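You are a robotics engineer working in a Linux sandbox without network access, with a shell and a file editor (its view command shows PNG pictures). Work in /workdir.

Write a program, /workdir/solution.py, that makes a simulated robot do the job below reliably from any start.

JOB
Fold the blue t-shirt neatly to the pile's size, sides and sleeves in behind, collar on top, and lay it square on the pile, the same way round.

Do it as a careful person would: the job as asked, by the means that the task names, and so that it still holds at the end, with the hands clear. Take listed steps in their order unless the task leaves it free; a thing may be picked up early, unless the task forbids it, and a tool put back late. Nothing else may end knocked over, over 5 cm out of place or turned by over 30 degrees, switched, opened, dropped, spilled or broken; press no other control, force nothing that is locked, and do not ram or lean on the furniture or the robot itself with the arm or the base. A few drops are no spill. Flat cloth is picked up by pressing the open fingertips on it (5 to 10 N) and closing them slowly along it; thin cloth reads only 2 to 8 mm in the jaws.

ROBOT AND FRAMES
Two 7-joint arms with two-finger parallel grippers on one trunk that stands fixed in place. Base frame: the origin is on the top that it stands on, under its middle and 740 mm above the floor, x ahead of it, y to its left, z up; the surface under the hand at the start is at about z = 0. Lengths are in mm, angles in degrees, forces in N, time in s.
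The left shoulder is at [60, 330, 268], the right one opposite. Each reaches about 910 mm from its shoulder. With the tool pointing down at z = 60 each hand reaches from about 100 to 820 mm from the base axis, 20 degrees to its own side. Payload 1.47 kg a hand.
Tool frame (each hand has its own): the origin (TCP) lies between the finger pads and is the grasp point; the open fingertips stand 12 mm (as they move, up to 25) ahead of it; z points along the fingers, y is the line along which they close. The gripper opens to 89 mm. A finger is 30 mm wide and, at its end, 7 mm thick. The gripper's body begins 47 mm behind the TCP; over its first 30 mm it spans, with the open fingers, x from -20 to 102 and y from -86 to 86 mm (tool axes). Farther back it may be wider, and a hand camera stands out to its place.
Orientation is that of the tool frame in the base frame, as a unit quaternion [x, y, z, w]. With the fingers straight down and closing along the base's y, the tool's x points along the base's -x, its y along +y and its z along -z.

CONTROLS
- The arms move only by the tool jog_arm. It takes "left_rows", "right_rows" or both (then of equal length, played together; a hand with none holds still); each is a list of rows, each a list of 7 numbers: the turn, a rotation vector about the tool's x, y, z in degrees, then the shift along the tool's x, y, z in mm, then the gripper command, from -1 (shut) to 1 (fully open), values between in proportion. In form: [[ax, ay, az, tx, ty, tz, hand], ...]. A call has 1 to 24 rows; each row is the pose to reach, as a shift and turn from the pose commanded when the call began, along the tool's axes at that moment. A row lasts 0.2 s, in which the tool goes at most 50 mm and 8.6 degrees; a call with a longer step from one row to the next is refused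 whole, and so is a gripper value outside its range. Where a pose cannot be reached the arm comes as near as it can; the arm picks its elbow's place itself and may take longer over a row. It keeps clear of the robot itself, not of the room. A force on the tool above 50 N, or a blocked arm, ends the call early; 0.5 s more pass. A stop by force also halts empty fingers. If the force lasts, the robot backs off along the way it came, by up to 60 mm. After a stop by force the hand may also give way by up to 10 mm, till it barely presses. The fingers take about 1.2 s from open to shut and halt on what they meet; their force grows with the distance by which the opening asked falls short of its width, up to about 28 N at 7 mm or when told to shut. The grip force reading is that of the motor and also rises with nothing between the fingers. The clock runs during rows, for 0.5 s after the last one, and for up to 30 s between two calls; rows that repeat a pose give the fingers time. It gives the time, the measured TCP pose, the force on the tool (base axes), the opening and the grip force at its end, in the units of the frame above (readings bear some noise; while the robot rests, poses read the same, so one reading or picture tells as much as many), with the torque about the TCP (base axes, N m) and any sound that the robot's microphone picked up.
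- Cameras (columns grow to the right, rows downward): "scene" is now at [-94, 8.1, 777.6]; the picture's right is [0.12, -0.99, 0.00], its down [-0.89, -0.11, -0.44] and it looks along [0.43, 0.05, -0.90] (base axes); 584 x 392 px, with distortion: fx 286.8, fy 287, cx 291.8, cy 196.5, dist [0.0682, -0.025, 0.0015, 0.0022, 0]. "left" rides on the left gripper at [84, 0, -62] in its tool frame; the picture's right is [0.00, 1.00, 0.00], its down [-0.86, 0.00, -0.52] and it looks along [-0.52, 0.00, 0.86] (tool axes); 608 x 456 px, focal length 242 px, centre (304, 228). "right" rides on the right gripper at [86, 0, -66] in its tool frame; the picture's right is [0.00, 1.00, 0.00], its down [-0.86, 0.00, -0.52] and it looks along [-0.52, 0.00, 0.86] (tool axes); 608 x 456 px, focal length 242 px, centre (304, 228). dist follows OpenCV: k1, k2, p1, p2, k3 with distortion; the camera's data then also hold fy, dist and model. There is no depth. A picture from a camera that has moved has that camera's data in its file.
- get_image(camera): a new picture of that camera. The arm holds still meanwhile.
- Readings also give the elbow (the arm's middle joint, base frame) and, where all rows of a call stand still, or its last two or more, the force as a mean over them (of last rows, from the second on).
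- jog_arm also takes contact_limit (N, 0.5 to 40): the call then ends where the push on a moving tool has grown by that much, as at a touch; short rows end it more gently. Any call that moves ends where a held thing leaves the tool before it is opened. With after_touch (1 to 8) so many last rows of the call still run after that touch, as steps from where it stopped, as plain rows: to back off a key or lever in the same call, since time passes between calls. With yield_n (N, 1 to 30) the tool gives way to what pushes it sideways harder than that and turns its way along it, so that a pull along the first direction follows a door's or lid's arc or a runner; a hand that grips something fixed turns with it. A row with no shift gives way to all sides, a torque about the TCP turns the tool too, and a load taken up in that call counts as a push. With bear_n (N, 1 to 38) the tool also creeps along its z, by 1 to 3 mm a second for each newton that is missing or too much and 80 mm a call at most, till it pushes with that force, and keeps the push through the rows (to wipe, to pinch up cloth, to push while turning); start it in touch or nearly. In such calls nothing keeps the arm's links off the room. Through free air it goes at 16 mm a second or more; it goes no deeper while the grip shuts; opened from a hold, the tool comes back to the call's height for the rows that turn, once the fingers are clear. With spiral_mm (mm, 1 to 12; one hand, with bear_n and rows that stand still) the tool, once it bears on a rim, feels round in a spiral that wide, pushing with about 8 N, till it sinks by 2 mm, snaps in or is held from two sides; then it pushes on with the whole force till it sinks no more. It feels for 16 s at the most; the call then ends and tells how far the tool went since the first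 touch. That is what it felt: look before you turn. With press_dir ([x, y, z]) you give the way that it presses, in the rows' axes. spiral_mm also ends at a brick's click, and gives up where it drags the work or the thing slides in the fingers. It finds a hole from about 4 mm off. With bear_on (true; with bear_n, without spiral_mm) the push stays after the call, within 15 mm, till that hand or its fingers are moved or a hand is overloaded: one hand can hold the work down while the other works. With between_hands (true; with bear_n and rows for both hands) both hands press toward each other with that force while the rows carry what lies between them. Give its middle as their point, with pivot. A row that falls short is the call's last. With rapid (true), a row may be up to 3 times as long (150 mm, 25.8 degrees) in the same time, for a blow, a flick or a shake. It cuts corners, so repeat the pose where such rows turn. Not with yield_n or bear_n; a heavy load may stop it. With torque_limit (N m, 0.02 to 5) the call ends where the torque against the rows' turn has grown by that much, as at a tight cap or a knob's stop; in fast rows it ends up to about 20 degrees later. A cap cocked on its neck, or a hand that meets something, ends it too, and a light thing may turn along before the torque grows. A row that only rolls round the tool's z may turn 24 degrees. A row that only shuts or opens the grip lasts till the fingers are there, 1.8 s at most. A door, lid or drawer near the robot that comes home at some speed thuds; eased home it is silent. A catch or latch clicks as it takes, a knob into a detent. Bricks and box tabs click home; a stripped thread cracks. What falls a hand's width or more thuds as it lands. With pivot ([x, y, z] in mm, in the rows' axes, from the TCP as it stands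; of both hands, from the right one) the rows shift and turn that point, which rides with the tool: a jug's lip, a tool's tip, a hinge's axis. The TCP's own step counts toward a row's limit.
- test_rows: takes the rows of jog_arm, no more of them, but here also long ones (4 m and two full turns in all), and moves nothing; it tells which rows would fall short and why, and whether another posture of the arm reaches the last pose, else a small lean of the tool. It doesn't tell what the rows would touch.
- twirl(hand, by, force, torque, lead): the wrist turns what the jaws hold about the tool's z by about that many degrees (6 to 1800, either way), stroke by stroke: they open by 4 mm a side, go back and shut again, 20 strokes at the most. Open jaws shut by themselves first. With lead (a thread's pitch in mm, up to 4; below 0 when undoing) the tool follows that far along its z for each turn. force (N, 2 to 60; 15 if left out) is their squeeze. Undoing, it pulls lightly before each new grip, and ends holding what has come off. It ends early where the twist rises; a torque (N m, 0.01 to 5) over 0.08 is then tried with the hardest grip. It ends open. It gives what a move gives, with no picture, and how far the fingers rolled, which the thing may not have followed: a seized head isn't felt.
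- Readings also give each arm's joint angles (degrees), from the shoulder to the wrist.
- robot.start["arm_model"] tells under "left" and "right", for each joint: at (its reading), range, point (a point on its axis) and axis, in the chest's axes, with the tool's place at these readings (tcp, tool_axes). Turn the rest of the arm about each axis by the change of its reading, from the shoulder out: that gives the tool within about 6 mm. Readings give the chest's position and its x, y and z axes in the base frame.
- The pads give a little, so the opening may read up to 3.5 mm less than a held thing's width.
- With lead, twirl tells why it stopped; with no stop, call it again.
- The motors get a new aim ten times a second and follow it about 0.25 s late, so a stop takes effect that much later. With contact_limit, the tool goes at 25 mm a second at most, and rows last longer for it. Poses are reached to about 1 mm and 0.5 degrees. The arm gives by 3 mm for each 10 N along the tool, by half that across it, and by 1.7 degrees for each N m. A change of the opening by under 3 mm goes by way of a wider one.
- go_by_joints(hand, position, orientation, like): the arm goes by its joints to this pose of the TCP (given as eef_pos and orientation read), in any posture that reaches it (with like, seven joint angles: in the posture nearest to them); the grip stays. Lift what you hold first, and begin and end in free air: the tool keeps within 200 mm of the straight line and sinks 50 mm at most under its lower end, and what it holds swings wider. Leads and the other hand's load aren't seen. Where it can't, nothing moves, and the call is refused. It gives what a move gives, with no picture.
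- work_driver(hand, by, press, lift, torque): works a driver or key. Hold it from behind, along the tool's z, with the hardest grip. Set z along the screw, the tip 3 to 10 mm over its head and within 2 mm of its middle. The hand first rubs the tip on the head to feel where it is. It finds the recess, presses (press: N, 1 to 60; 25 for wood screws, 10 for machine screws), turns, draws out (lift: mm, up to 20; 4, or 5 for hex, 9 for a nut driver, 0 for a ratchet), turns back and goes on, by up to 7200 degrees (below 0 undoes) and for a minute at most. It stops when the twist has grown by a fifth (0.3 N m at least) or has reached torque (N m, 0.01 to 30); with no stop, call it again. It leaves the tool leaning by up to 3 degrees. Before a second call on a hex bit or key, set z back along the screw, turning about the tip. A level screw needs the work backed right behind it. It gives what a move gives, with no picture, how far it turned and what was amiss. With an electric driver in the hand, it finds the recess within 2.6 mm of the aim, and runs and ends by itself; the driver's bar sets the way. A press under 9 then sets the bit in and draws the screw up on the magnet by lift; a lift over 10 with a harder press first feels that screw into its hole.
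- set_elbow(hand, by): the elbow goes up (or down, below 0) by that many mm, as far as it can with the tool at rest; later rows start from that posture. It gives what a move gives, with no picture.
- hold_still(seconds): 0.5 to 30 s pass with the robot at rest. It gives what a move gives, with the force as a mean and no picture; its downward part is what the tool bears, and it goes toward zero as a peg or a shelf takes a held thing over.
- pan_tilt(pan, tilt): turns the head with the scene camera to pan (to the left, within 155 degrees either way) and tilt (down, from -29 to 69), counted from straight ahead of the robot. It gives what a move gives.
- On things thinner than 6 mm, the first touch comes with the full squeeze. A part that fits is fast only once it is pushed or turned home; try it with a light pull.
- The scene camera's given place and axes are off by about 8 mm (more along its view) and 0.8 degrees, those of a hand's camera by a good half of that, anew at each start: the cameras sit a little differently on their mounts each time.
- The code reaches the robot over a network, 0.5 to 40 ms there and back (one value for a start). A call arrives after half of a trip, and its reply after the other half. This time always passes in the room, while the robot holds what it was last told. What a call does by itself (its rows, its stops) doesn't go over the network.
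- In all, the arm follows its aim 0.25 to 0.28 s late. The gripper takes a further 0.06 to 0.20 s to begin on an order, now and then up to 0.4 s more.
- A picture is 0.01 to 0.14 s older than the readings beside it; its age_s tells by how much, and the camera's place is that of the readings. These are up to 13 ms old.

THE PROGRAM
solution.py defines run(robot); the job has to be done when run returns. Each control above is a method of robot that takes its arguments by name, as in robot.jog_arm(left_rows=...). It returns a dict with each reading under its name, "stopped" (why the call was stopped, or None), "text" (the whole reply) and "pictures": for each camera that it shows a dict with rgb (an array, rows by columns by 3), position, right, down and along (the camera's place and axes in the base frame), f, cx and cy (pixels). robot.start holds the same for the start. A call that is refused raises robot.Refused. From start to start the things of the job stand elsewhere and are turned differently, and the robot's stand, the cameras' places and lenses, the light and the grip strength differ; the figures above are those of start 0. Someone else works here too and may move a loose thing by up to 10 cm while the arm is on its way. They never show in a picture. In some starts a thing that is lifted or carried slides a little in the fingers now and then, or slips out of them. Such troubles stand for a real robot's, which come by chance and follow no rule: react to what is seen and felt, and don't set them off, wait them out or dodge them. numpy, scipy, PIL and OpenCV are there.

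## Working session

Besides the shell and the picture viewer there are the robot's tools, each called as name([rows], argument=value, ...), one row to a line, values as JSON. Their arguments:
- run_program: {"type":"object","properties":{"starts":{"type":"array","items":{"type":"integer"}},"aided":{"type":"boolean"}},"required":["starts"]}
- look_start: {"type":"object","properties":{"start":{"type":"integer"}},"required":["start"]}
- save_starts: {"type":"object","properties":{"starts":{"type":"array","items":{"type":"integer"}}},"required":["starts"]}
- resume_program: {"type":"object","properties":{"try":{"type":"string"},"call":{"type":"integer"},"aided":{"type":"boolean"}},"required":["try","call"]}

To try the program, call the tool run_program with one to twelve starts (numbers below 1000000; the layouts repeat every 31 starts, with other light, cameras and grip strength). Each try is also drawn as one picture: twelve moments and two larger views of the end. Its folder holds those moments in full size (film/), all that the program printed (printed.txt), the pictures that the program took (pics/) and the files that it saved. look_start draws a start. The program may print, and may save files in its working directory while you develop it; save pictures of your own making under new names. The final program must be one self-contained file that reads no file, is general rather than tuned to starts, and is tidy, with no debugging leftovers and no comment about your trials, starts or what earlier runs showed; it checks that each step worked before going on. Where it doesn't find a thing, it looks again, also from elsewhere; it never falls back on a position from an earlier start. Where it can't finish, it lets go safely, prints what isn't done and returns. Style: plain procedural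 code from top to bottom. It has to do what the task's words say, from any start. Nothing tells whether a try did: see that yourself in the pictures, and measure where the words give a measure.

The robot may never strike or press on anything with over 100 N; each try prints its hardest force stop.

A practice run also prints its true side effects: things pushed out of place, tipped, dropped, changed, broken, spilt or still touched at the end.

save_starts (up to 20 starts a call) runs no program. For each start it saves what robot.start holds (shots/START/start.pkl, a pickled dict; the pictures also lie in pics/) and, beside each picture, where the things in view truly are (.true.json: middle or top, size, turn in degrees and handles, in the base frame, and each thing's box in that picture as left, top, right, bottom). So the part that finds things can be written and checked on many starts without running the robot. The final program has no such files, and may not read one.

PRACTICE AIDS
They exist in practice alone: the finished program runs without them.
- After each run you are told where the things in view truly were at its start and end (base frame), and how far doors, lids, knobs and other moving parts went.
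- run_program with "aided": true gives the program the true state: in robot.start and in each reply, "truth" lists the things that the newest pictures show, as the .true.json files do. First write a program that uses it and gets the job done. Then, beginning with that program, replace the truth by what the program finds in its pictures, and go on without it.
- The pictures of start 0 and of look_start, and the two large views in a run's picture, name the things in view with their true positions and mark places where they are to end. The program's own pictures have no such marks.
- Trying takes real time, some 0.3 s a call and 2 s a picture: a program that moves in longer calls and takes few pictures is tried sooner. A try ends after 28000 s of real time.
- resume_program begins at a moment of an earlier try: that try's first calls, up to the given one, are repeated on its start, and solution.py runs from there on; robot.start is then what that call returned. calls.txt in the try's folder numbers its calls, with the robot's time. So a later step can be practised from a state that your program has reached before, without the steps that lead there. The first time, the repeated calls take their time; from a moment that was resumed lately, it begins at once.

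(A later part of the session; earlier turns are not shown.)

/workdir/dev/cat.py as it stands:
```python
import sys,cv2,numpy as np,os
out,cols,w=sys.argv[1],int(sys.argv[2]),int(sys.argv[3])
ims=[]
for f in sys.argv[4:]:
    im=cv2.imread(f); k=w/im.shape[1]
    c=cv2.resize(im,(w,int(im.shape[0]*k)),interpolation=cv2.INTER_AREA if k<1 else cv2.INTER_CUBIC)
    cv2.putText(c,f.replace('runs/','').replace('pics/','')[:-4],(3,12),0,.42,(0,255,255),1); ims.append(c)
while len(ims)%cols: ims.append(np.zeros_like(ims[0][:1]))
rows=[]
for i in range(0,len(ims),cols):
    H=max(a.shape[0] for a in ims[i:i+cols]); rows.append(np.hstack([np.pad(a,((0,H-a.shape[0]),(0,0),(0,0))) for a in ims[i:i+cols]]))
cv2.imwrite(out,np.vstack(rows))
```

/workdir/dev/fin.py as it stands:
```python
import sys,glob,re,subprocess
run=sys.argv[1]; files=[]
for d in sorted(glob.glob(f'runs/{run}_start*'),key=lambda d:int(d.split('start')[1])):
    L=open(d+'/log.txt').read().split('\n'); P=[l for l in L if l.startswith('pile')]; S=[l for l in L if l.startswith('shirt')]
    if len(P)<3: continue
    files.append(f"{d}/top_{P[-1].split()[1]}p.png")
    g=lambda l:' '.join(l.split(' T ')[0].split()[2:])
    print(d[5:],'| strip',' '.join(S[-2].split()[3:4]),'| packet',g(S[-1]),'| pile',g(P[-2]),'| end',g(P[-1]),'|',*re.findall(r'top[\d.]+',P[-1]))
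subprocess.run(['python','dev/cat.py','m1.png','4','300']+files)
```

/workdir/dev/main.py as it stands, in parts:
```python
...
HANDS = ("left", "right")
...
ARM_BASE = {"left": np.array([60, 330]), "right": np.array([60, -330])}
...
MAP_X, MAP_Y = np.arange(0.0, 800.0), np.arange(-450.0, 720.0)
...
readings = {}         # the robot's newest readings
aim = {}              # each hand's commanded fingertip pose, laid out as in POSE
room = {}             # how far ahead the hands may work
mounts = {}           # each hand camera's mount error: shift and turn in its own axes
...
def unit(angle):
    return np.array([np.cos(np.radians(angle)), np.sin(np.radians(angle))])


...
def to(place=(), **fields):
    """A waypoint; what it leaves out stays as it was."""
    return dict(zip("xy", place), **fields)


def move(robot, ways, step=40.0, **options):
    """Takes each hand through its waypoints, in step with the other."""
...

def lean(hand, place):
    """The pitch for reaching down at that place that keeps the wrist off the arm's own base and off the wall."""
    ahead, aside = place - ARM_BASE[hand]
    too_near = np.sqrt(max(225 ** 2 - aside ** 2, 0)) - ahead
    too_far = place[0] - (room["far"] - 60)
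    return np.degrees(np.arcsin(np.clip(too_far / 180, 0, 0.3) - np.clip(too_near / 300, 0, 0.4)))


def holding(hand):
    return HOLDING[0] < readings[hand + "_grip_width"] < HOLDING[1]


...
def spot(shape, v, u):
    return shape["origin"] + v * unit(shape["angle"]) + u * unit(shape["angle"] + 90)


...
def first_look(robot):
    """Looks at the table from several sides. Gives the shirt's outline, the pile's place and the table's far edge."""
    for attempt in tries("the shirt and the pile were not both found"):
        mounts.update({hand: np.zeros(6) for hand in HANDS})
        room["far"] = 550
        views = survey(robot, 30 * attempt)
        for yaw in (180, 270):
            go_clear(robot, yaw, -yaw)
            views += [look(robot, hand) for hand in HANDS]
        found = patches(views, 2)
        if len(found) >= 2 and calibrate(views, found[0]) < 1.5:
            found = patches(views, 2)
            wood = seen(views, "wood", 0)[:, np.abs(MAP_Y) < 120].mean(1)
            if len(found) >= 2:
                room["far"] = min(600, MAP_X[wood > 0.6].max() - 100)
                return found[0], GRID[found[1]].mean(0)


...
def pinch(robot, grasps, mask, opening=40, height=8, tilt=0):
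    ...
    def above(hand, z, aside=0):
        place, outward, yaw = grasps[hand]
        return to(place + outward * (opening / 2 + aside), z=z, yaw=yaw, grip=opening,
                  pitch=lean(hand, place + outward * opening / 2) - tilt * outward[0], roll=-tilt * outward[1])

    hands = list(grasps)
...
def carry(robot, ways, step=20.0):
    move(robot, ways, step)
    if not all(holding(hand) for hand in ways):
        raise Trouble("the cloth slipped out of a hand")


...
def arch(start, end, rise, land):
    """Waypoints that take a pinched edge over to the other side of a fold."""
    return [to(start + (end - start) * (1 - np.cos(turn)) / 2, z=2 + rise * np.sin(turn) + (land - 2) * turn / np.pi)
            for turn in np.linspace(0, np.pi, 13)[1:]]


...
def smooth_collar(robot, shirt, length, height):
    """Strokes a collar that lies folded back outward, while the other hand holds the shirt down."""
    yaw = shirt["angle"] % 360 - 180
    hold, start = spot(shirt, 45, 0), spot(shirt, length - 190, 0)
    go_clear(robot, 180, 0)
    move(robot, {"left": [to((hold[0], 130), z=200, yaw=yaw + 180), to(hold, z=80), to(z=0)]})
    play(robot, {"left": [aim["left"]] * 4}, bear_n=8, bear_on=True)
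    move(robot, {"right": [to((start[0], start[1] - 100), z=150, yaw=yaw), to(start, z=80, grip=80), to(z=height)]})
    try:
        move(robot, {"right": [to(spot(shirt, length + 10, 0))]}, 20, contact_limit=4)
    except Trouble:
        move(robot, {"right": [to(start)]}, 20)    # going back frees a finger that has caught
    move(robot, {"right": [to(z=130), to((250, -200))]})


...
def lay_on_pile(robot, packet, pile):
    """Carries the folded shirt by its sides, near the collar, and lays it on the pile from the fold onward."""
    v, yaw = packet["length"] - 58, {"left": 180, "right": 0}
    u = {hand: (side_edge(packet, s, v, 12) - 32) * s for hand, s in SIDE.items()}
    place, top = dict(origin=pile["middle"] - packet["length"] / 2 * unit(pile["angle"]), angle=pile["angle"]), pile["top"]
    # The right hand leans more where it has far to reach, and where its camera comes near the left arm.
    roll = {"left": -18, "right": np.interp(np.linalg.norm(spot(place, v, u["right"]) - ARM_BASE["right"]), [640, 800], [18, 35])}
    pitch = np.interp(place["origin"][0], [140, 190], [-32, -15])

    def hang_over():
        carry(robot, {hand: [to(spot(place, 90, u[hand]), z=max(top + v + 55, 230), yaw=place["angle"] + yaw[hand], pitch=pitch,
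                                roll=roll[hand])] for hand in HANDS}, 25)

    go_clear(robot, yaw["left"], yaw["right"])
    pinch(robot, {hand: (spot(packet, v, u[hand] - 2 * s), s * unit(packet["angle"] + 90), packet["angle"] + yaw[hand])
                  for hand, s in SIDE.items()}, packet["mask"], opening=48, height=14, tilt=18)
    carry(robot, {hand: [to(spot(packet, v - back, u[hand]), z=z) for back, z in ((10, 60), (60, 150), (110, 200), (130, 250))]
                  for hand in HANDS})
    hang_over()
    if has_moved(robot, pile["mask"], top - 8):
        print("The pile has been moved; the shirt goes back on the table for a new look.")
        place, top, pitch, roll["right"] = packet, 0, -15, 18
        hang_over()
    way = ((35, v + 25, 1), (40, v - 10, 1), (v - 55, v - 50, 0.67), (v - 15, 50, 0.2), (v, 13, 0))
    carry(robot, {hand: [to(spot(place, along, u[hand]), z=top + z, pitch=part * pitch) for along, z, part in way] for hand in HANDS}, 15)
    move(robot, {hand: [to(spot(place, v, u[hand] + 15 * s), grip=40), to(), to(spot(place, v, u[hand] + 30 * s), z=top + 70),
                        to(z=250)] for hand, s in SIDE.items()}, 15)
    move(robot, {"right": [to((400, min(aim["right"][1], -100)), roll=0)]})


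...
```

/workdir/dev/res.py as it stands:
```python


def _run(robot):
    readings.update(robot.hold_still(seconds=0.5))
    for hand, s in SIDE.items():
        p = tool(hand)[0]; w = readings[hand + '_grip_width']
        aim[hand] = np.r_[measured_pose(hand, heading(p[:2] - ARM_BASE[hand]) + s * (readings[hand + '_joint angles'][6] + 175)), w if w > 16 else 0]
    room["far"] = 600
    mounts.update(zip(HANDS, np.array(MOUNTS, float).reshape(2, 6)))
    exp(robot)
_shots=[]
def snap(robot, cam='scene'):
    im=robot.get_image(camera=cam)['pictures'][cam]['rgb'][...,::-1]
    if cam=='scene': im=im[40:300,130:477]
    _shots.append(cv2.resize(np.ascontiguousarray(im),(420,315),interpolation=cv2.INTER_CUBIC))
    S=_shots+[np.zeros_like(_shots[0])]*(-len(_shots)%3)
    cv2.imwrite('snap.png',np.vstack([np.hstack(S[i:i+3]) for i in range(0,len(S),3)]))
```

```bash
cd /workdir; cp dev/main.py dev/main_v3.py; python dev/fin.py 034 | cut -c1-200; grep -a "^shirt\|^pinch" runs/034_start41/log.txt | cut -c1-200 | head -12; awk '$1>196 && $1<252' runs/034_start41/joints.txt | grep jog; awk '$1>88 && $1<106' runs/034_start61/joints.txt
```

```text
034_start38 | strip [177,390] | packet [487,-6] [182,193] 88.7 area 32309 white True | pile [284,484] 0.0 [191,173,58] | end [284,485] -3.0 [188,175,90] | top97.0
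034_start41 | strip [192,179] | packet [517,2] [191,180] 17.1 area 31513 white True | pile [286,485] 0.0 [191,174,54] | end [287,484] 0.6 [192,174,54] | top37.0
034_start48 | strip [391,174] | packet [453,41] [198,182] 14.0 area 32352 white True | pile [287,483] 0.7 [189,172,58] | end [290,478] -2.0 [183,181,90] | top100.0
034_start50 | strip [182,397] | packet [471,-7] [197,189] 4.7 area 33456 white True | pile [236,483] 0.0 [193,174,54] | end [239,485] 1.5 [180,180,94] | top100.0
034_start52 | strip [179,391] | packet [479,-4] [187,190] 89.1 area 33099 white True | pile [286,383] 0.0 [190,174,56] | end [285,383] -1.2 [187,186,84] | top100.0
034_start54 | strip [177,387] | packet [508,-6] [184,201] 90.0 area 33134 white True | pile [286,384] 0.0 [189,173,58] | end [290,389] 2.4 [179,179,96] | top102.0
034_start55 | strip [388,182] | packet [500,1] [197,184] -0.0 area 33197 white True | pile [286,383] 0.7 [191,174,56] | end [288,386] 0.0 [185,182,92] | top104.0
034_start57 | strip [175,383] | packet [496,0] [198,183] 2.3 area 33351 white True | pile [286,384] 0.0 [192,175,54] | end [288,384] 0.0 [195,179,84] | top97.0
034_start58 | strip [385,175] | packet [482,-2] [179,192] 89.2 area 32253 white True | pile [285,384] -0.6 [192,174,54] | end [284,387] -0.7 [186,185,86] | top99.0
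034_start59 | strip [388,176] | packet [494,0] [181,197] 90.0 area 32646 white True | pile [286,383] 0.7 [191,173,56] | end [285,378] -4.0 [186,179,92] | top101.0
034_start60 | strip [180,389] | packet [529,-2] [192,191] 0.0 area 33500 white True | pile [286,384] 0.0 [190,174,58] | end [288,390] -0.8 [172,189,96] | top107.0
034_start61 | strip [196,377] | packet [501,-2] [194,200] 3.0 area 34624 white True | pile [289,382] 0.6 [192,174,56] | end [293,382] 0.0 [188,202,86] | top97.0
pinch 57.8 [374,230,2] w4.0 [364,-76,2] w4.4
shirt 1 [393,3] [336,452] 0.7 area 108539 white False T own[[557,150,2],[556,-146,8],[257,-219,12],[251,219,11]] neck[284,-2,7] top41.0 cor[[557,150],[259,228],[257,-219],[556,-146]] c[360,1,4]
shirt 2 [368,1] [454,385] 90.0 area 119776 white False T own[[556,150,2],[556,-146,8],[257,-219,12],[252,221,10]] neck[187,-3,2] top22.0 cor[[556,150],[252,221],[257,-219],[556,-146]] c[355,1,3]
pinch 132.9 [270,193,2] w3.8 [526,123,2] w2.8
shirt 3 [372,-66] [386,313] 1.9 area 91905 white False T own[[553,43,11],[557,-143,9],[259,-220,12],[266,-40,23]] neck[187,-3,2] top28.0 cor[[555,95],[194,72],[268,-228],[557,-143]] c[357,-23,5]
pinch 161.9 [531,-113,2] w4.4 [278,-191,2] w3.4
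shirt 4 [370,5] [386,172] 2.0 area 61921 white False T own[[553,44,11],[550,-32,25],[263,41,18],[266,-31,17]] neck[187,-3,2] top29.0 cor[[556,95],[194,72],[201,-82],[557,-64]] c[357,2,8]
pinch 201.5 [214,66,3] w3.6 [222,-66,4] w4.0
shirt 5 [517,2] [192,179] 16.7 area 31542 white True T own[[578,50,10],[586,-25,11],[521,44,9],[539,-28,10]] neck[600,26,2] top37.0 cor[[570,105],[403,56],[452,-110],[619,-55]] c[509,-2,13]
pinch 247.0 [523,105,128] w48.3 [581,-80,130] w47.8
shirt 8 [517,2] [191,179] 16.9 area 31512 white True T own[[578,50,10],[586,-25,11],[521,44,9],[539,-28,10]] neck[600,26,2] top37.0 cor[[570,105],[403,56],[452,-110],[619,-55]] c[509,-2,13]
pinch 294.3 [521,103,127] w47.3 [574,-76,130] w47.9
197.3 jog [191,66,67][26,-22,46,165,20,31,146]w39.3 [198,-67,67][27,-21,43,165,18,30,140]w39.6
198.3 jog [191,65,34][18,-13,55,166,13,20,153]w39.3 [200,-68,33][19,-12,50,166,10,19,146]w39.6
199.4 jog [193,64,27][14,-10,57,166,9,18,155]w40.1 [200,-66,27][16,-9,52,166,7,17,148]w40.1
201.5 jog [211,65,28][10,-9,56,165,6,18,154]w3.6 [220,-64,29][12,-8,52,164,2,17,148]w4.0
205.0 jog [375,75,123][4,-4,35,139,3,44,130]w3.3 [384,-60,123][6,0,34,136,0,44,126]w4.0
208.2 jog [538,81,44][6,30,23,112,-17,41,133]w3.3 [546,-50,44][10,33,22,106,-18,44,128]w4.0
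211.4 jog [520,80,154][10,7,20,127,-22,32,141]w36.3 [527,-53,152][16,11,17,122,-22,34,136]w36.0
213.4 jog [400,199,286][7,-23,12,129,5,73,110]w88.6 [400,-199,285][10,-23,9,130,4,72,104]w89.0
226.7 jog [458,115,352][25,13,-2,78,9,108,-156]w88.6 [461,-116,353][26,14,-3,78,9,109,-156]w89.0
228.9 jog [400,200,285][24,-22,-2,129,-1,73,-158]w88.6 [399,-199,285][25,-22,-3,130,-1,73,-158]w89.0
232.0 jog [347,345,312][24,-20,-22,120,-6,100,-176]w88.6 [400,-201,285][25,-22,-3,129,-1,73,-158]w89.0
233.4 jog [345,483,315][57,-35,-60,113,-28,109,-175]w88.6 [400,-200,285][25,-22,-3,129,-1,73,-158]w89.0
239.2 jog [401,482,285][60,-55,-57,124,-44,93,-164]w88.6 [400,-200,285][25,-22,-3,129,-2,73,-158]w89.0
247.0 jog [521,112,152][27,7,-6,126,23,39,21]w48.3 [578,-87,154][-16,21,41,114,-1,38,-175]w47.8
248.3 jog [522,112,154][27,6,-6,126,23,39,21]w48.3 [578,-87,154][-16,21,41,114,-1,38,-175]w47.8
249.3 jog [520,112,175][27,4,-6,125,21,42,23]w48.3 [578,-87,174][-17,19,42,112,0,41,-175]w47.8
251.7 jog [400,200,285][25,-22,-3,130,-1,73,39]w88.8 [399,-200,285][-103,34,136,128,-24,78,-154]w89.0
89.1 jog [517,4,25][33,33,3,107,-2,40,37]w88.2 [400,-200,285][23,-22,-2,130,-1,73,-159]w88.9
90.4 jog [516,4,15][33,34,3,107,-2,39,38]w88.9 [400,-200,285][23,-22,-2,130,-1,73,-159]w88.9
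92.9 jog [518,3,14][33,35,2,106,-2,39,38]w89.2 [353,6,34][35,16,14,133,-7,31,-126]w80.3
95.7 jog [517,3,14][33,35,3,106,-2,39,38]w89.3 [309,0,34][37,11,16,141,-7,28,-121]w79.6
96.8 jog [517,3,14][33,35,3,106,-2,38,38]w89.3 [351,2,35][34,15,14,135,-7,30,-126]w80.1
98.1 jog [517,3,14][33,35,3,106,-2,38,38]w89.3 [351,4,128][32,3,17,132,-2,45,-129]w80.1
99.4 jog [516,4,14][33,35,3,107,-2,38,37]w89.3 [351,4,127][32,3,17,132,-2,45,-129]w80.1
102.2 jog [513,4,171][32,20,4,100,-1,60,36]w88.7 [350,4,175][32,-2,17,129,0,53,-131]w80.1
104.4 jog [401,199,285][24,-22,-2,129,-1,73,22]w88.5 [398,-200,286][22,-23,-1,130,0,73,-158]w88.8
```

View /workdir/m1.png

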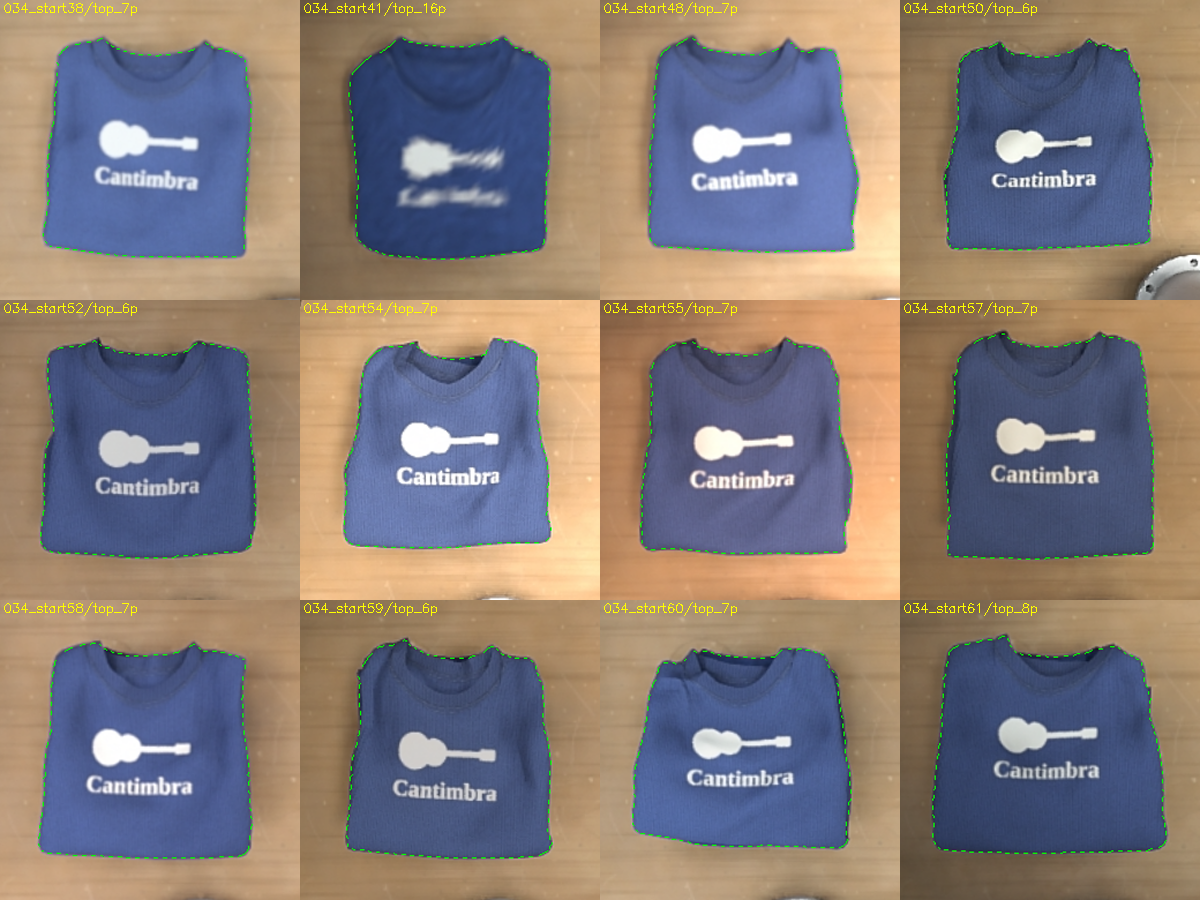

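```bash
cd /workdir && for r in 034_start41 034_start60 034_start48 034_start54 033_start46; do t=$(grep -a "^pinch" runs/$r/log.txt | sed -n 4p | cut -d' ' -f2); echo $r $t $(awk -v t=$t '$2==t' runs/$r/calls.txt); grep -a "^shirt" runs/$r/log.txt | sed -n 4,5p | cut -c1-140; done
cat > dev/x1.py <<'E'
MOUNTS=[0]*12
def F(t): print(t,readings['left_contact_force'],readings['right_contact_force'])
def exp(robot):
    starts={h:aim[h][:2].copy() for h in HANDS}; ends={'left':np.array([545,81.]),'right':np.array([550,-51.])}; outward=unit(182)
    carry(robot, {hand: [dict(point, pitch=0, roll=0) for point in arch(starts[hand], ends[hand], 90, 18)] for hand in HANDS})
    for k,way in enumerate([lambda h:[to()], lambda h:[to(grip=36),to()], lambda h:[to(ends[h]-30*outward,pitch=9,z=20)], lambda h:[to(ends[h]-60*outward,pitch=18)], lambda h:[to(z=60)], lambda h:[to(ends[h]+10*outward,z=130)]]):
        move(robot,{h:way(h) for h in HANDS},20); F(k)
        if k!=4: snap(robot,'left'); snap(robot,'right')
E
cat dev/main.py dev/wrap.py dev/res.py dev/x1.py > solution.py
```

```text
034_start41 201.5 106 201.5 s jog_arm
shirt 4 [370,5] [386,172] 2.0 area 61921 white False T own[[553,44,11],[550,-32,25],[263,41,18],[266,-31,17]] neck[187,-3,2] top29.0 cor[[55
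shirt 5 [517,2] [192,179] 16.7 area 31542 white True T own[[578,50,10],[586,-25,11],[521,44,9],[539,-28,10]] neck[600,26,2] top37.0 cor[[570
034_start60 197.2 105 197.2 s jog_arm
shirt 4 [370,1] [180,389] 90.0 area 65978 white False T own[[554,36,13],[550,-53,26],[272,38,21],[274,-32,15]] neck[190,2,2] top32.0 cor[[55
shirt 5 [529,-2] [192,191] 0.0 area 33500 white True T own[[591,36,9],[589,-51,11],[538,31,5],[537,-35,10]] neck[610,6,2] top39.0 cor[[598,8
034_start48 203.8 106 203.8 s jog_arm
shirt 4 [337,12] [391,174] 12.7 area 62196 white False T own[[514,83,11],[510,19,18],[232,23,21],[239,-46,13]] neck[163,-25,2] top43.0 cor[[
shirt 5 [453,41] [198,182] 14.0 area 32352 white True T own[[513,86,10],[512,14,10],[455,74,8],[476,11,12]] neck[534,75,2] top38.0 cor[[517,
034_start54 194.3 106 194.3 s jog_arm
shirt 4 [373,-3] [177,387] 88.2 area 64829 white False T own[[555,33,18],[551,-52,20],[269,41,23],[270,-29,18]] neck[191,3,2] top29.0 cor[[5
shirt 5 [508,-6] [184,201] 90.0 area 33134 white True T own[[562,34,9],[565,-47,9],[511,25,5],[518,-39,11]] neck[588,-10,11] top43.0 cor[[58
033_start46 197.9 104 197.9 s jog_arm
shirt 4 [372,2] [387,175] 0.8 area 63042 white 0 T own[[558,40,18],[553,-39,26],[271,39,24],[278,-25,16]] neck[190,0,2] top36.0 cor[[559,88]
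shirt 5 [515,-1] [195,184] 8.4 area 31892 white 3034 T own[[576,44,10],[581,-28,8],[511,31,7],[523,-32,12]] neck[598,9,2] top32.0 cor[[586,8
```

resume_program(try="034_start41", call=106, aided=true)

```text
start 41: the program ran to its end; ended at 218 s after 19 calls; force stops 0; side effects: none; picture: runs/035_start41/film.png
truly, at the start (base frame, mm): blue t-shirt middle [260.0, 80.0, 2.0], its own corners (two of the hem, then the upper outer ends) [[60.0, 237.0, 2.0], [50.0, -63.0, 3.0], [353.0, -154.0, 3.0], [369.0, 306.0, 3.0]], the middle of its top edge [440.0, 74.0, 2.0], 100% lying open; folded blue t-shirt middle [287.0, 483.0, 51.0], turned -90.0 degrees; folded blue t-shirt middle [282.0, 484.0, 30.0], turned -89.0 degrees; folded blue t-shirt middle [288.0, 478.0, 10.0], turned -91.0 degrees
truly, at the end (base frame, mm): blue t-shirt middle [485.0, 8.0, 12.0], its own corners (two of the hem, then the upper outer ends) [[560.0, 45.0, 10.0], [556.0, -29.0, 10.0], [508.0, 51.0, 9.0], [511.0, -24.0, 10.0]], the middle of its top edge [580.0, 20.0, 2.0], 28% lying open
0 [-0.5, -1.1, 0.8] [-1.3, 0.5, 4.7]
1 [0.5, -0.1, 1.1] [0.1, -0.3, 0.4]
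2 [0.1, 0.4, -0.1] [-0.2, 0.2, 0.3]
3 [-0.8, 0.4, 1.2] [-0.4, 0.0, 0.9]
4 [-0.2, 0.4, -0.1] [0.5, 1.0, 0.4]
5 [1.3, 0.2, 0.3] [0.2, -0.1, -0.2]
```

View /workdir/runs/035_start41/snap.png

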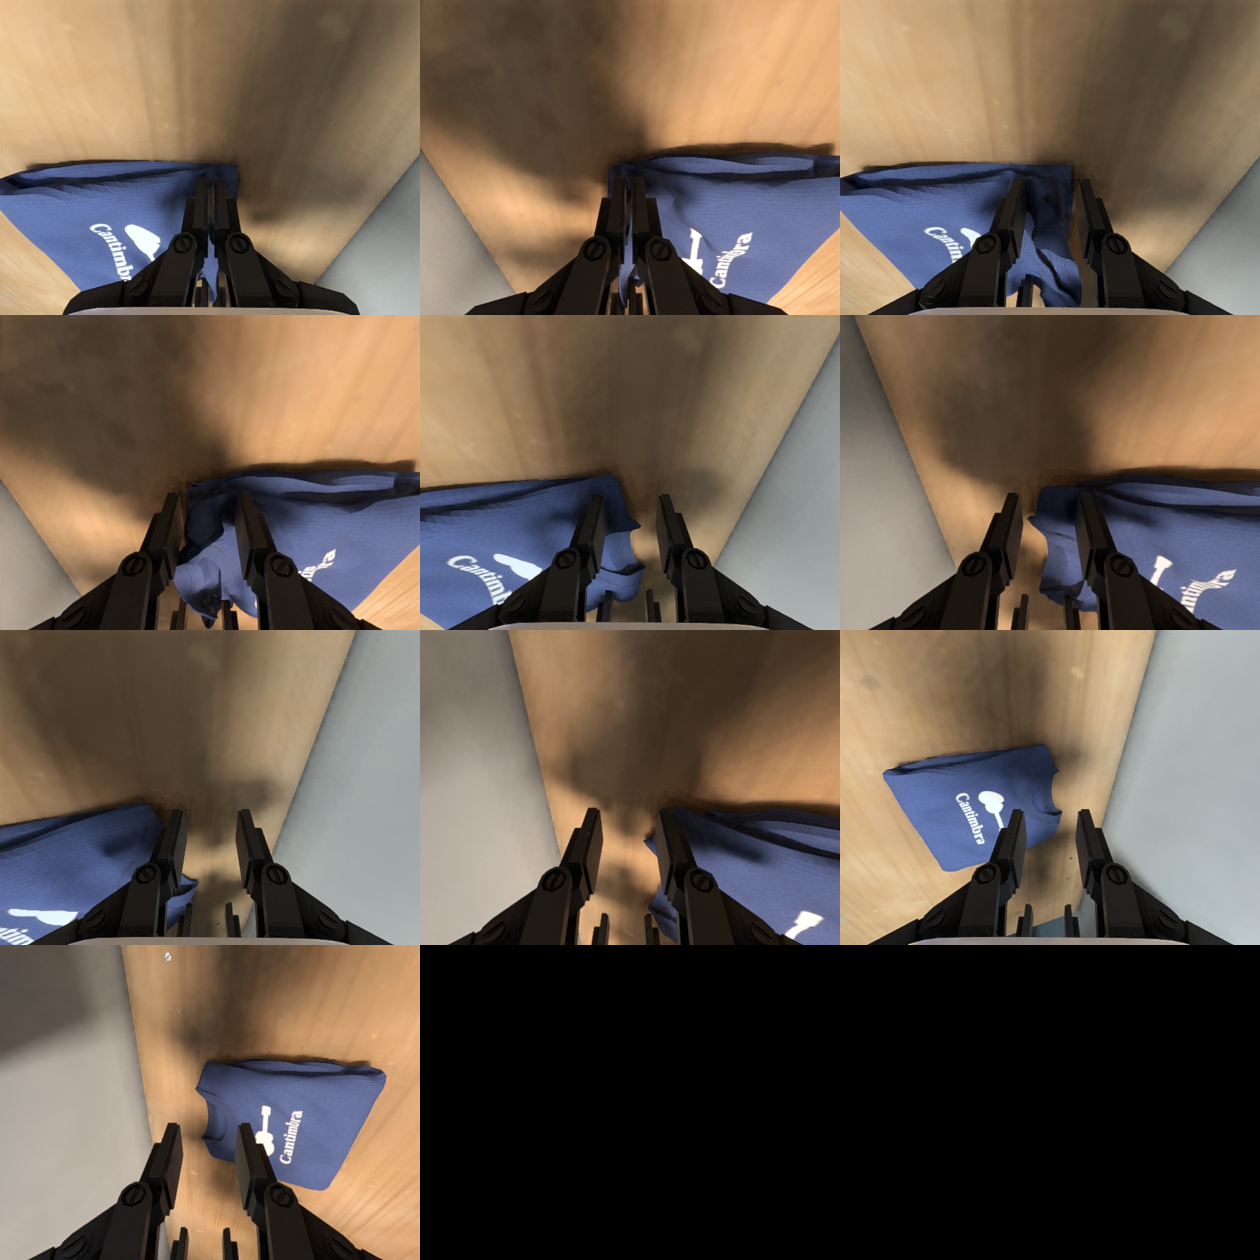

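```bash
cd /workdir && grep -a "^shirt\|^pinch" runs/034_start48/log.txt | cut -c1-170 | head -9
```

```text
pinch 55.8 [368,236,2] w4.2 [455,-58,2] w2.8
shirt 1 [358,21] [333,451] 11.2 area 107277 white False T own[[490,196,2],[541,-93,11],[273,-217,13],[179,208,11]] neck[254,-1,6] top33.0 cor[[490,196],[179,208],[273,-21
shirt 2 [331,16] [386,452] 11.3 area 119111 white False T own[[489,196,2],[541,-93,11],[273,-218,13],[178,209,11]] neck[161,-27,6] top22.0 cor[[489,196],[178,209],[273,-2
pinch 132.9 [199,184,4] w2.4 [466,163,2] w4.2
shirt 3 [350,-51] [387,305] 13.3 area 89494 white False T own[[510,86,14],[541,-93,11],[273,-218,13],[239,-48,19]] neck[162,-26,2] top44.0 cor[[500,138],[143,34],[273,-21
pinch 163.8 [512,-70,2] w3.6 [287,-188,2] w2.4
shirt 4 [337,12] [391,174] 12.7 area 62196 white False T own[[514,83,11],[510,19,18],[232,23,21],[239,-46,13]] neck[163,-25,2] top43.0 cor[[505,136],[145,35],[184,-100],[
pinch 203.8 [173,42,4] w3.5 [204,-86,3] w5.4
shirt 5 [453,41] [198,182] 14.0 area 32352 white True T own[[513,86,10],[512,14,10],[455,74,8],[476,11,12]] neck[534,75,2] top38.0 cor[[517,140],[343,99],[380,-69],[553,-
```

```bash
cd /workdir && python - <<'E'
s=open('dev/main.py').read()
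def rep(a,b):
    global s
    assert s.count(a)==1,(s.count(a),a)
    s=s.replace(a,b)
a=s.index('def lean('); b=s.index('def holding')
s=s[:a]+'''def lean(hand, place, pitch=0):
    """The pitch nearest to the given one that keeps the wrist off the wall's ledges and off the arm's own base."""
    ahead, aside = place - ARM_BASE[hand]
    least = np.clip((place[0] - room["wall"] + 140) / 170, -1, 0.4)
    most = np.clip((ahead - np.sqrt(max(225 ** 2 - aside ** 2, 0))) / 300, -0.4, 1)
    return np.clip(pitch, *np.degrees(np.arcsin([least, most])))


'''+s[b:]
rep('room = {}             # how far ahead the hands may work','room = {}             # how far ahead the wall is, and how far ahead the hands may work')
rep('''                room["far"] = min(600, MAP_X[wood > 0.6].max() - 100)
''','''                room["wall"] = MAP_X[wood > 0.6].max()
                room["far"] = min(580, room["wall"] - 100)
''')
rep('''        return to(place + outward * (opening / 2 + aside), z=z, yaw=yaw, grip=opening,
                  pitch=lean(hand, place + outward * opening / 2) - tilt * outward[0], roll=-tilt * outward[1])
''','''        place = place + outward * (opening / 2 + aside)
        pitch = lean(hand, place, -tilt * outward[0])
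        back = max(z - 50, 0) * np.tan(np.radians(pitch))
        return to(place - [back, 0], z=z, yaw=yaw, pitch=pitch, roll=-tilt * outward[1], grip=opening)
''')
rep('''    move(robot, {"right": [to(z=130), to((250, -200))]})
''','''    move(robot, {"right": [to(z=70), to(spot(shirt, length - 90, 0), z=130), to((300, -200))]})
''')
rep('''arch(starts[hand], ends[hand], 90, 18)] for hand in HANDS})
    move(robot, {hand: [to(grip=36), to(), to(ends[hand] - 30 * outward, pitch=9, z=20), to(ends[hand] - 60 * outward, pitch=18), to(z=60),
                        to(ends[hand] + 10 * outward, z=130)] for hand in HANDS}, 20)
''','''arch(starts[hand], ends[hand], 90, 20)] for hand in HANDS})
    wipe = {hand: [(ends[hand] - by * outward, z) for by, z in ((32, 22), (44, 45), (-10, 130))] for hand in HANDS}
    move(robot, {hand: [to(grip=36), to(), to()] + [to(place, z=z, pitch=lean(hand, place)) for place, z in wipe[hand]]
                 for hand in HANDS}, 20)
''')
rep('''        place, top, pitch, roll["right"] = packet, 0, -15, 18
''','''        place = dict(origin=np.array([room["far"] - 240, packet["origin"][1]]), angle=0)
        top, pitch, roll["right"] = 0, -15, 18
''')
open('dev/main.py','w').write(s)
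E
sed -i 's/room\["far"\] = 600/room["far"] = 580; room["wall"] = 697/' dev/res.py
cat dev/main.py dev/wrap.py > solution.py; python -c "import ast;ast.parse(open('solution.py').read())"
```

```text
(no output)
```

run_program(starts=[41,60,54,46,69,81,73,87,76,78], aided=true)

```text
start 41: the program ran to its end; ended at 252 s after 134 calls; force stops 0; side effects: none; picture: runs/036_start41/film.png
truly, at the start (base frame, mm): blue t-shirt middle [260.0, 80.0, 2.0], its own corners (two of the hem, then the upper outer ends) [[60.0, 237.0, 2.0], [50.0, -63.0, 3.0], [353.0, -154.0, 3.0], [369.0, 306.0, 3.0]], the middle of its top edge [440.0, 74.0, 2.0], 100% lying open; folded blue t-shirt middle [287.0, 483.0, 51.0], turned -90.0 degrees; folded blue t-shirt middle [282.0, 484.0, 30.0], turned -89.0 degrees; folded blue t-shirt middle [288.0, 478.0, 10.0], turned -91.0 degrees
truly, at the end (base frame, mm): blue t-shirt middle [280.0, 485.0, 74.0], its own corners (two of the hem, then the upper outer ends) [[350.0, 524.0, 71.0], [354.0, 435.0, 69.0], [291.0, 518.0, 68.0], [295.0, 447.0, 78.0]], the middle of its top edge [372.0, 480.0, 64.0], 27% lying open; folded blue t-shirt middle [287.0, 483.0, 51.0], turned -90.0 degrees; folded blue t-shirt middle [282.0, 484.0, 30.0], turned -89.0 degrees; folded blue t-shirt middle [288.0, 478.0, 10.0], turned -91.0 degrees
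The shirt is folded and lies on the pile.

start 60: the program ran to its end; ended at 244 s after 134 calls; force stops 0; side effects: none; picture: runs/036_start60/film.png
truly, at the start (base frame, mm): blue t-shirt middle [312.0, -59.0, 2.0], its own corners (two of the hem, then the upper outer ends) [[68.0, 10.0, 2.0], [173.0, -272.0, 3.0], [487.0, -240.0, 3.0], [327.0, 192.0, 3.0]], the middle of its top edge [481.0, 3.0, 2.0], 100% lying open; folded blue t-shirt middle [287.0, 383.0, 51.0], turned -90.0 degrees; folded blue t-shirt middle [282.0, 384.0, 30.0], turned -89.0 degrees; folded blue t-shirt middle [288.0, 378.0, 10.0], turned -91.0 degrees
truly, at the end (base frame, mm): blue t-shirt middle [279.0, 384.0, 75.0], its own corners (two of the hem, then the upper outer ends) [[348.0, 422.0, 70.0], [342.0, 347.0, 69.0], [296.0, 411.0, 75.0], [298.0, 349.0, 73.0]], the middle of its top edge [373.0, 389.0, 63.0], 28% lying open; folded blue t-shirt middle [287.0, 383.0, 51.0], turned -90.0 degrees; folded blue t-shirt middle [282.0, 384.0, 30.0], turned -89.0 degrees; folded blue t-shirt middle [288.0, 378.0, 10.0], turned -91.0 degrees
The shirt is folded and lies on the pile.

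start 54: the program ran to its end; ended at 322 s after 176 calls; force stops 0; side effects: none; picture: runs/036_start54/film.png
truly, at the start (base frame, mm): blue t-shirt middle [285.0, -28.0, 2.0], its own corners (two of the hem, then the upper outer ends) [[48.0, 63.0, 2.0], [128.0, -227.0, 2.0], [444.0, -223.0, 3.0], [322.0, 221.0, 3.0]], the middle of its top edge [459.0, 20.0, 2.0], 100% lying open; folded blue t-shirt middle [287.0, 383.0, 51.0], turned -90.0 degrees; folded blue t-shirt middle [282.0, 384.0, 30.0], turned -89.0 degrees; folded blue t-shirt middle [288.0, 378.0, 10.0], turned -91.0 degrees
truly, at the end (base frame, mm): blue t-shirt middle [277.0, 380.0, 75.0], its own corners (two of the hem, then the upper outer ends) [[344.0, 413.0, 70.0], [344.0, 347.0, 70.0], [297.0, 417.0, 69.0], [296.0, 341.0, 73.0]], the middle of its top edge [371.0, 385.0, 63.0], 25% lying open; folded blue t-shirt middle [287.0, 383.0, 51.0], turned -90.0 degrees; folded blue t-shirt middle [282.0, 384.0, 30.0], turned -89.0 degrees; folded blue t-shirt middle [288.0, 378.0, 10.0], turned -91.0 degrees
Trouble in lay_on_pile: the shirt has been moved
The shirt is folded and lies on the pile.

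start 46: the program ran to its end; ended at 280 s after 148 calls; force stops 0; side effects: none; picture: runs/036_start46/film.png
truly, at the start (base frame, mm): blue t-shirt middle [293.0, -29.0, 2.0], its own corners (two of the hem, then the upper outer ends) [[114.0, 152.0, 2.0], [67.0, -145.0, 2.0], [356.0, -272.0, 3.0], [428.0, 183.0, 3.0]], the middle of its top edge [471.0, -57.0, 2.0], 100% lying open; folded blue t-shirt middle [287.0, 383.0, 51.0], turned -90.0 degrees; folded blue t-shirt middle [282.0, 384.0, 30.0], turned -89.0 degrees; folded blue t-shirt middle [288.0, 378.0, 10.0], turned -91.0 degrees
truly, at the end (base frame, mm): blue t-shirt middle [275.0, 382.0, 74.0], its own corners (two of the hem, then the upper outer ends) [[359.0, 422.0, 70.0], [353.0, 347.0, 70.0], [286.0, 408.0, 66.0], [293.0, 352.0, 73.0]], the middle of its top edge [367.0, 375.0, 63.0], 27% lying open; folded blue t-shirt middle [287.0, 383.0, 51.0], turned -90.0 degrees; folded blue t-shirt middle [282.0, 384.0, 30.0], turned -89.0 degrees; folded blue t-shirt middle [288.0, 378.0, 10.0], turned -91.0 degrees
The shirt is folded and lies on the pile.

start 69: the program ran to its end; ended at 291 s after 148 calls; force stops 0; side effects: none; picture: runs/036_start69/film.png
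truly, at the start (base frame, mm): blue t-shirt middle [315.0, 63.0, 2.0], its own corners (two of the hem, then the upper outer ends) [[83.0, 169.0, 2.0], [145.0, -126.0, 2.0], [460.0, -142.0, 3.0], [367.0, 309.0, 3.0]], the middle of its top edge [491.0, 99.0, 2.0], 100% lying open; folded blue t-shirt middle [287.0, 483.0, 51.0], turned -90.0 degrees; folded blue t-shirt middle [282.0, 484.0, 30.0], turned -89.0 degrees; folded blue t-shirt middle [288.0, 478.0, 10.0], turned -91.0 degrees
truly, at the end (base frame, mm): blue t-shirt middle [274.0, 482.0, 75.0], its own corners (two of the hem, then the upper outer ends) [[351.0, 509.0, 71.0], [336.0, 422.0, 74.0], [292.0, 510.0, 69.0], [297.0, 442.0, 79.0]], the middle of its top edge [370.0, 477.0, 63.0], 27% lying open; folded blue t-shirt middle [287.0, 483.0, 51.0], turned -90.0 degrees; folded blue t-shirt middle [282.0, 483.0, 30.0], turned -89.0 degrees; folded blue t-shirt middle [288.0, 478.0, 10.0], turned -91.0 degrees
The shirt is folded and lies on the pile.

start 81: the program ran to its end; ended at 251 s after 135 calls; force stops 0; side effects: none; picture: runs/036_start81/film.png
truly, at the start (base frame, mm): blue t-shirt middle [276.0, 41.0, 2.0], its own corners (two of the hem, then the upper outer ends) [[29.0, 99.0, 2.0], [147.0, -178.0, 2.0], [460.0, -131.0, 3.0], [278.0, 292.0, 3.0]], the middle of its top edge [442.0, 112.0, 2.0], 100% lying open; folded blue t-shirt middle [237.0, 483.0, 51.0], turned -90.0 degrees; folded blue t-shirt middle [238.0, 478.0, 10.0], turned -91.0 degrees
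truly, at the end (base frame, mm): blue t-shirt middle [232.0, 486.0, 76.0], its own corners (two of the hem, then the upper outer ends) [[303.0, 515.0, 69.0], [287.0, 444.0, 70.0], [238.0, 511.0, 76.0], [249.0, 448.0, 76.0]], the middle of its top edge [328.0, 485.0, 63.0], 27% lying open; folded blue t-shirt middle [237.0, 483.0, 51.0], turned -90.0 degrees; folded blue t-shirt middle [232.0, 483.0, 30.0], turned -89.0 degrees; folded blue t-shirt middle [238.0, 478.0, 10.0], turned -91.0 degrees
The shirt is folded and lies on the pile.

start 73: the program ran to its end; ended at 285 s after 148 calls; force stops 0; side effects: none; picture: runs/036_start73/film.png
truly, at the start (base frame, mm): blue t-shirt middle [315.0, -101.0, 2.0], its own corners (two of the hem, then the upper outer ends) [[121.0, 63.0, 2.0], [100.0, -237.0, 2.0], [399.0, -338.0, 3.0], [432.0, 121.0, 3.0]], the middle of its top edge [494.0, -114.0, 2.0], 100% lying open
truly, at the end (base frame, mm): blue t-shirt middle [277.0, 332.0, 74.0], its own corners (two of the hem, then the upper outer ends) [[352.0, 364.0, 70.0], [350.0, 298.0, 70.0], [298.0, 358.0, 68.0], [294.0, 299.0, 73.0]], the middle of its top edge [369.0, 332.0, 63.0], 26% lying open; folded blue t-shirt middle [287.0, 333.0, 51.0], turned -90.0 degrees; folded blue t-shirt middle [282.0, 334.0, 30.0], turned -89.0 degrees; folded blue t-shirt middle [288.0, 328.0, 10.0], turned -91.0 degrees
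The shirt is folded and lies on the pile.

start 87: the program ran to its end; ended at 282 s after 147 calls; force stops 0; side effects: none; picture: runs/036_start87/film.png
truly, at the start (base frame, mm): blue t-shirt middle [301.0, -89.0, 2.0], its own corners (two of the hem, then the upper outer ends) [[166.0, 126.0, 2.0], [56.0, -154.0, 2.0], [311.0, -340.0, 3.0], [480.0, 88.0, 3.0]], the middle of its top edge [469.0, -155.0, 2.0], 100% lying open; folded blue t-shirt middle [287.0, 333.0, 51.0], turned -90.0 degrees; folded blue t-shirt middle [282.0, 334.0, 30.0], turned -89.0 degrees; folded blue t-shirt middle [288.0, 328.0, 10.0], turned -91.0 degrees
truly, at the end (base frame, mm): blue t-shirt middle [275.0, 336.0, 75.0], its own corners (two of the hem, then the upper outer ends) [[348.0, 371.0, 71.0], [343.0, 287.0, 72.0], [288.0, 363.0, 68.0], [293.0, 296.0, 73.0]], the middle of its top edge [365.0, 336.0, 63.0], 26% lying open; folded blue t-shirt middle [287.0, 333.0, 51.0], turned -90.0 degrees; folded blue t-shirt middle [282.0, 334.0, 30.0], turned -89.0 degrees; folded blue t-shirt middle [288.0, 328.0, 10.0], turned -91.0 degrees
The shirt is folded and lies on the pile.

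start 76: the program ran to its end; ended at 319 s after 162 calls; force stops 0; side effects: none; picture: runs/036_start76/film.png
truly, at the start (base frame, mm): blue t-shirt middle [283.0, -14.0, 2.0], its own corners (two of the hem, then the upper outer ends) [[49.0, 88.0, 2.0], [116.0, -206.0, 3.0], [432.0, -216.0, 3.0], [330.0, 233.0, 3.0]], the middle of its top edge [458.0, 26.0, 2.0], 100% lying open; folded blue t-shirt middle [287.0, 433.0, 51.0], turned -90.0 degrees; folded blue t-shirt middle [282.0, 434.0, 30.0], turned -89.0 degrees; folded blue t-shirt middle [288.0, 428.0, 10.0], turned -91.0 degrees
truly, at the end (base frame, mm): blue t-shirt middle [278.0, 434.0, 76.0], its own corners (two of the hem, then the upper outer ends) [[351.0, 472.0, 69.0], [339.0, 397.0, 70.0], [300.0, 463.0, 73.0], [297.0, 392.0, 84.0]], the middle of its top edge [378.0, 435.0, 63.0], 27% lying open; folded blue t-shirt middle [287.0, 433.0, 51.0], turned -90.0 degrees; folded blue t-shirt middle [282.0, 434.0, 30.0], turned -89.0 degrees; folded blue t-shirt middle [288.0, 428.0, 10.0], turned -91.0 degrees
The shirt is folded and lies on the pile.

start 78: the program ran to its end; ended at 279 s after 148 calls; force stops 0; side effects: none; picture: runs/036_start78/film.png
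truly, at the start (base frame, mm): blue t-shirt middle [301.0, -21.0, 2.0], its own corners (two of the hem, then the upper outer ends) [[59.0, 55.0, 2.0], [156.0, -230.0, 2.0], [471.0, -207.0, 3.0], [323.0, 229.0, 3.0]], the middle of its top edge [472.0, 37.0, 2.0], 100% lying open; folded blue t-shirt middle [287.0, 433.0, 51.0], turned -90.0 degrees; folded blue t-shirt middle [282.0, 434.0, 30.0], turned -89.0 degrees; folded blue t-shirt middle [288.0, 428.0, 10.0], turned -91.0 degrees
truly, at the end (base frame, mm): blue t-shirt middle [278.0, 435.0, 74.0], its own corners (two of the hem, then the upper outer ends) [[349.0, 465.0, 70.0], [347.0, 395.0, 70.0], [308.0, 463.0, 68.0], [309.0, 398.0, 74.0]], the middle of its top edge [372.0, 434.0, 63.0], 27% lying open; folded blue t-shirt middle [288.0, 432.0, 51.0], turned -91.0 degrees; folded blue t-shirt middle [283.0, 432.0, 30.0], turned -89.0 degrees; folded blue t-shirt middle [289.0, 426.0, 10.0], turned -92.0 degrees
The shirt is folded and lies on the pile.
```

```bash
cd /workdir; cp dev/main.py dev/main_v4.py; python dev/fin.py 036 | cut -c1-200; grep -a "^shirt\|^pinch" runs/036_start54/log.txt | cut -c1-200 | tail -n 4; grep -a "^shirt\|^STOP" runs/036_start76/log.txt | cut -c1-70 | head -5
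```

```text
036_start41 | strip [180,391] | packet [465,2] [196,187] 1.6 area 33299 white True | pile [286,485] 0.0 [190,172,56] | end [290,490] 3.3 [180,187,88] | top101.0
036_start46 | strip [386,181] | packet [466,5] [187,186] 3.2 area 31471 white True | pile [286,384] 0.0 [191,173,56] | end [283,383] 0.0 [192,178,82] | top99.0
036_start54 | strip [180,191] | packet [466,-9] [190,181] 0.5 area 31810 white True | pile [286,383] 0.0 [191,174,56] | end [285,383] 2.7 [190,178,84] | top99.0
036_start60 | strip [395,180] | packet [472,-1] [185,198] 87.2 area 33498 white True | pile [286,384] 0.0 [193,174,56] | end [288,381] -2.6 [184,187,92] | top103.0
036_start69 | strip [387,179] | packet [456,8] [181,187] 90.0 area 30701 white True | pile [286,484] 0.0 [190,172,56] | end [283,485] -2.6 [187,182,86] | top101.0
036_start73 | strip [176,387] | packet [469,-49] [179,190] 88.4 area 30868 white True | pile [286,333] 0.0 [191,174,54] | end [285,334] 0.0 [194,181,80] | top99.0
036_start76 | strip [186,388] | packet [464,-4] [186,197] 90.0 area 33395 white True | pile [286,433] 0.0 [191,174,54] | end [287,434] -0.7 [186,178,92] | top102.0
036_start78 | strip [175,384] | packet [470,2] [191,177] 0.7 area 31373 white True | pile [286,434] 0.0 [191,172,54] | end [286,440] -0.9 [194,178,82] | top101.0
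036_start81 | strip [391,177] | packet [439,0] [200,183] 0.0 area 32880 white True | pile [235,484] 0.0 [192,174,52] | end [242,485] 0.0 [182,182,92] | top104.0
036_start87 | strip [177,383] | packet [466,-47] [188,186] 1.2 area 32036 white True | pile [285,332] 0.0 [190,173,54] | end [282,336] 0.0 [183,182,84] | top100.0
shirt 5 [466,-9] [180,191] 90.0 area 31966 white True T own[[534,31,9],[530,-48,9],[486,32,10],[480,-49,13]] neck[552,-6,2] top41.0 cor[[538,83],[372,78],[372,-84],[547,-89]] c[459,-8,13]
pinch 237.8 [506,71,49] w48.2 [504,-89,49] w47.8
shirt 8 [466,-9] [190,181] 0.5 area 31810 white True T own[[534,31,9],[530,-48,9],[486,32,10],[480,-49,13]] neck[552,-6,2] top41.0 cor[[538,83],[372,78],[372,-84],[547,-89]] c[459,-8,13]
pinch 282.5 [505,47,8] w6.2 [504,-65,7] w6.4
shirt 1 [368,-2] [455,336] 89.8 area 109241 white False T own[[534,148
shirt 2 [345,-1] [383,456] 0.4 area 119650 white False T own[[534,147,
shirt 3 [342,-2] [457,386] 90.0 area 120753 white False T own[[534,147
shirt 4 [353,-62] [387,317] 5.0 area 92866 white False T own[[532,56,2
shirt 5 [345,-4] [186,388] 90.0 area 65797 white False T own[[534,46,2
```

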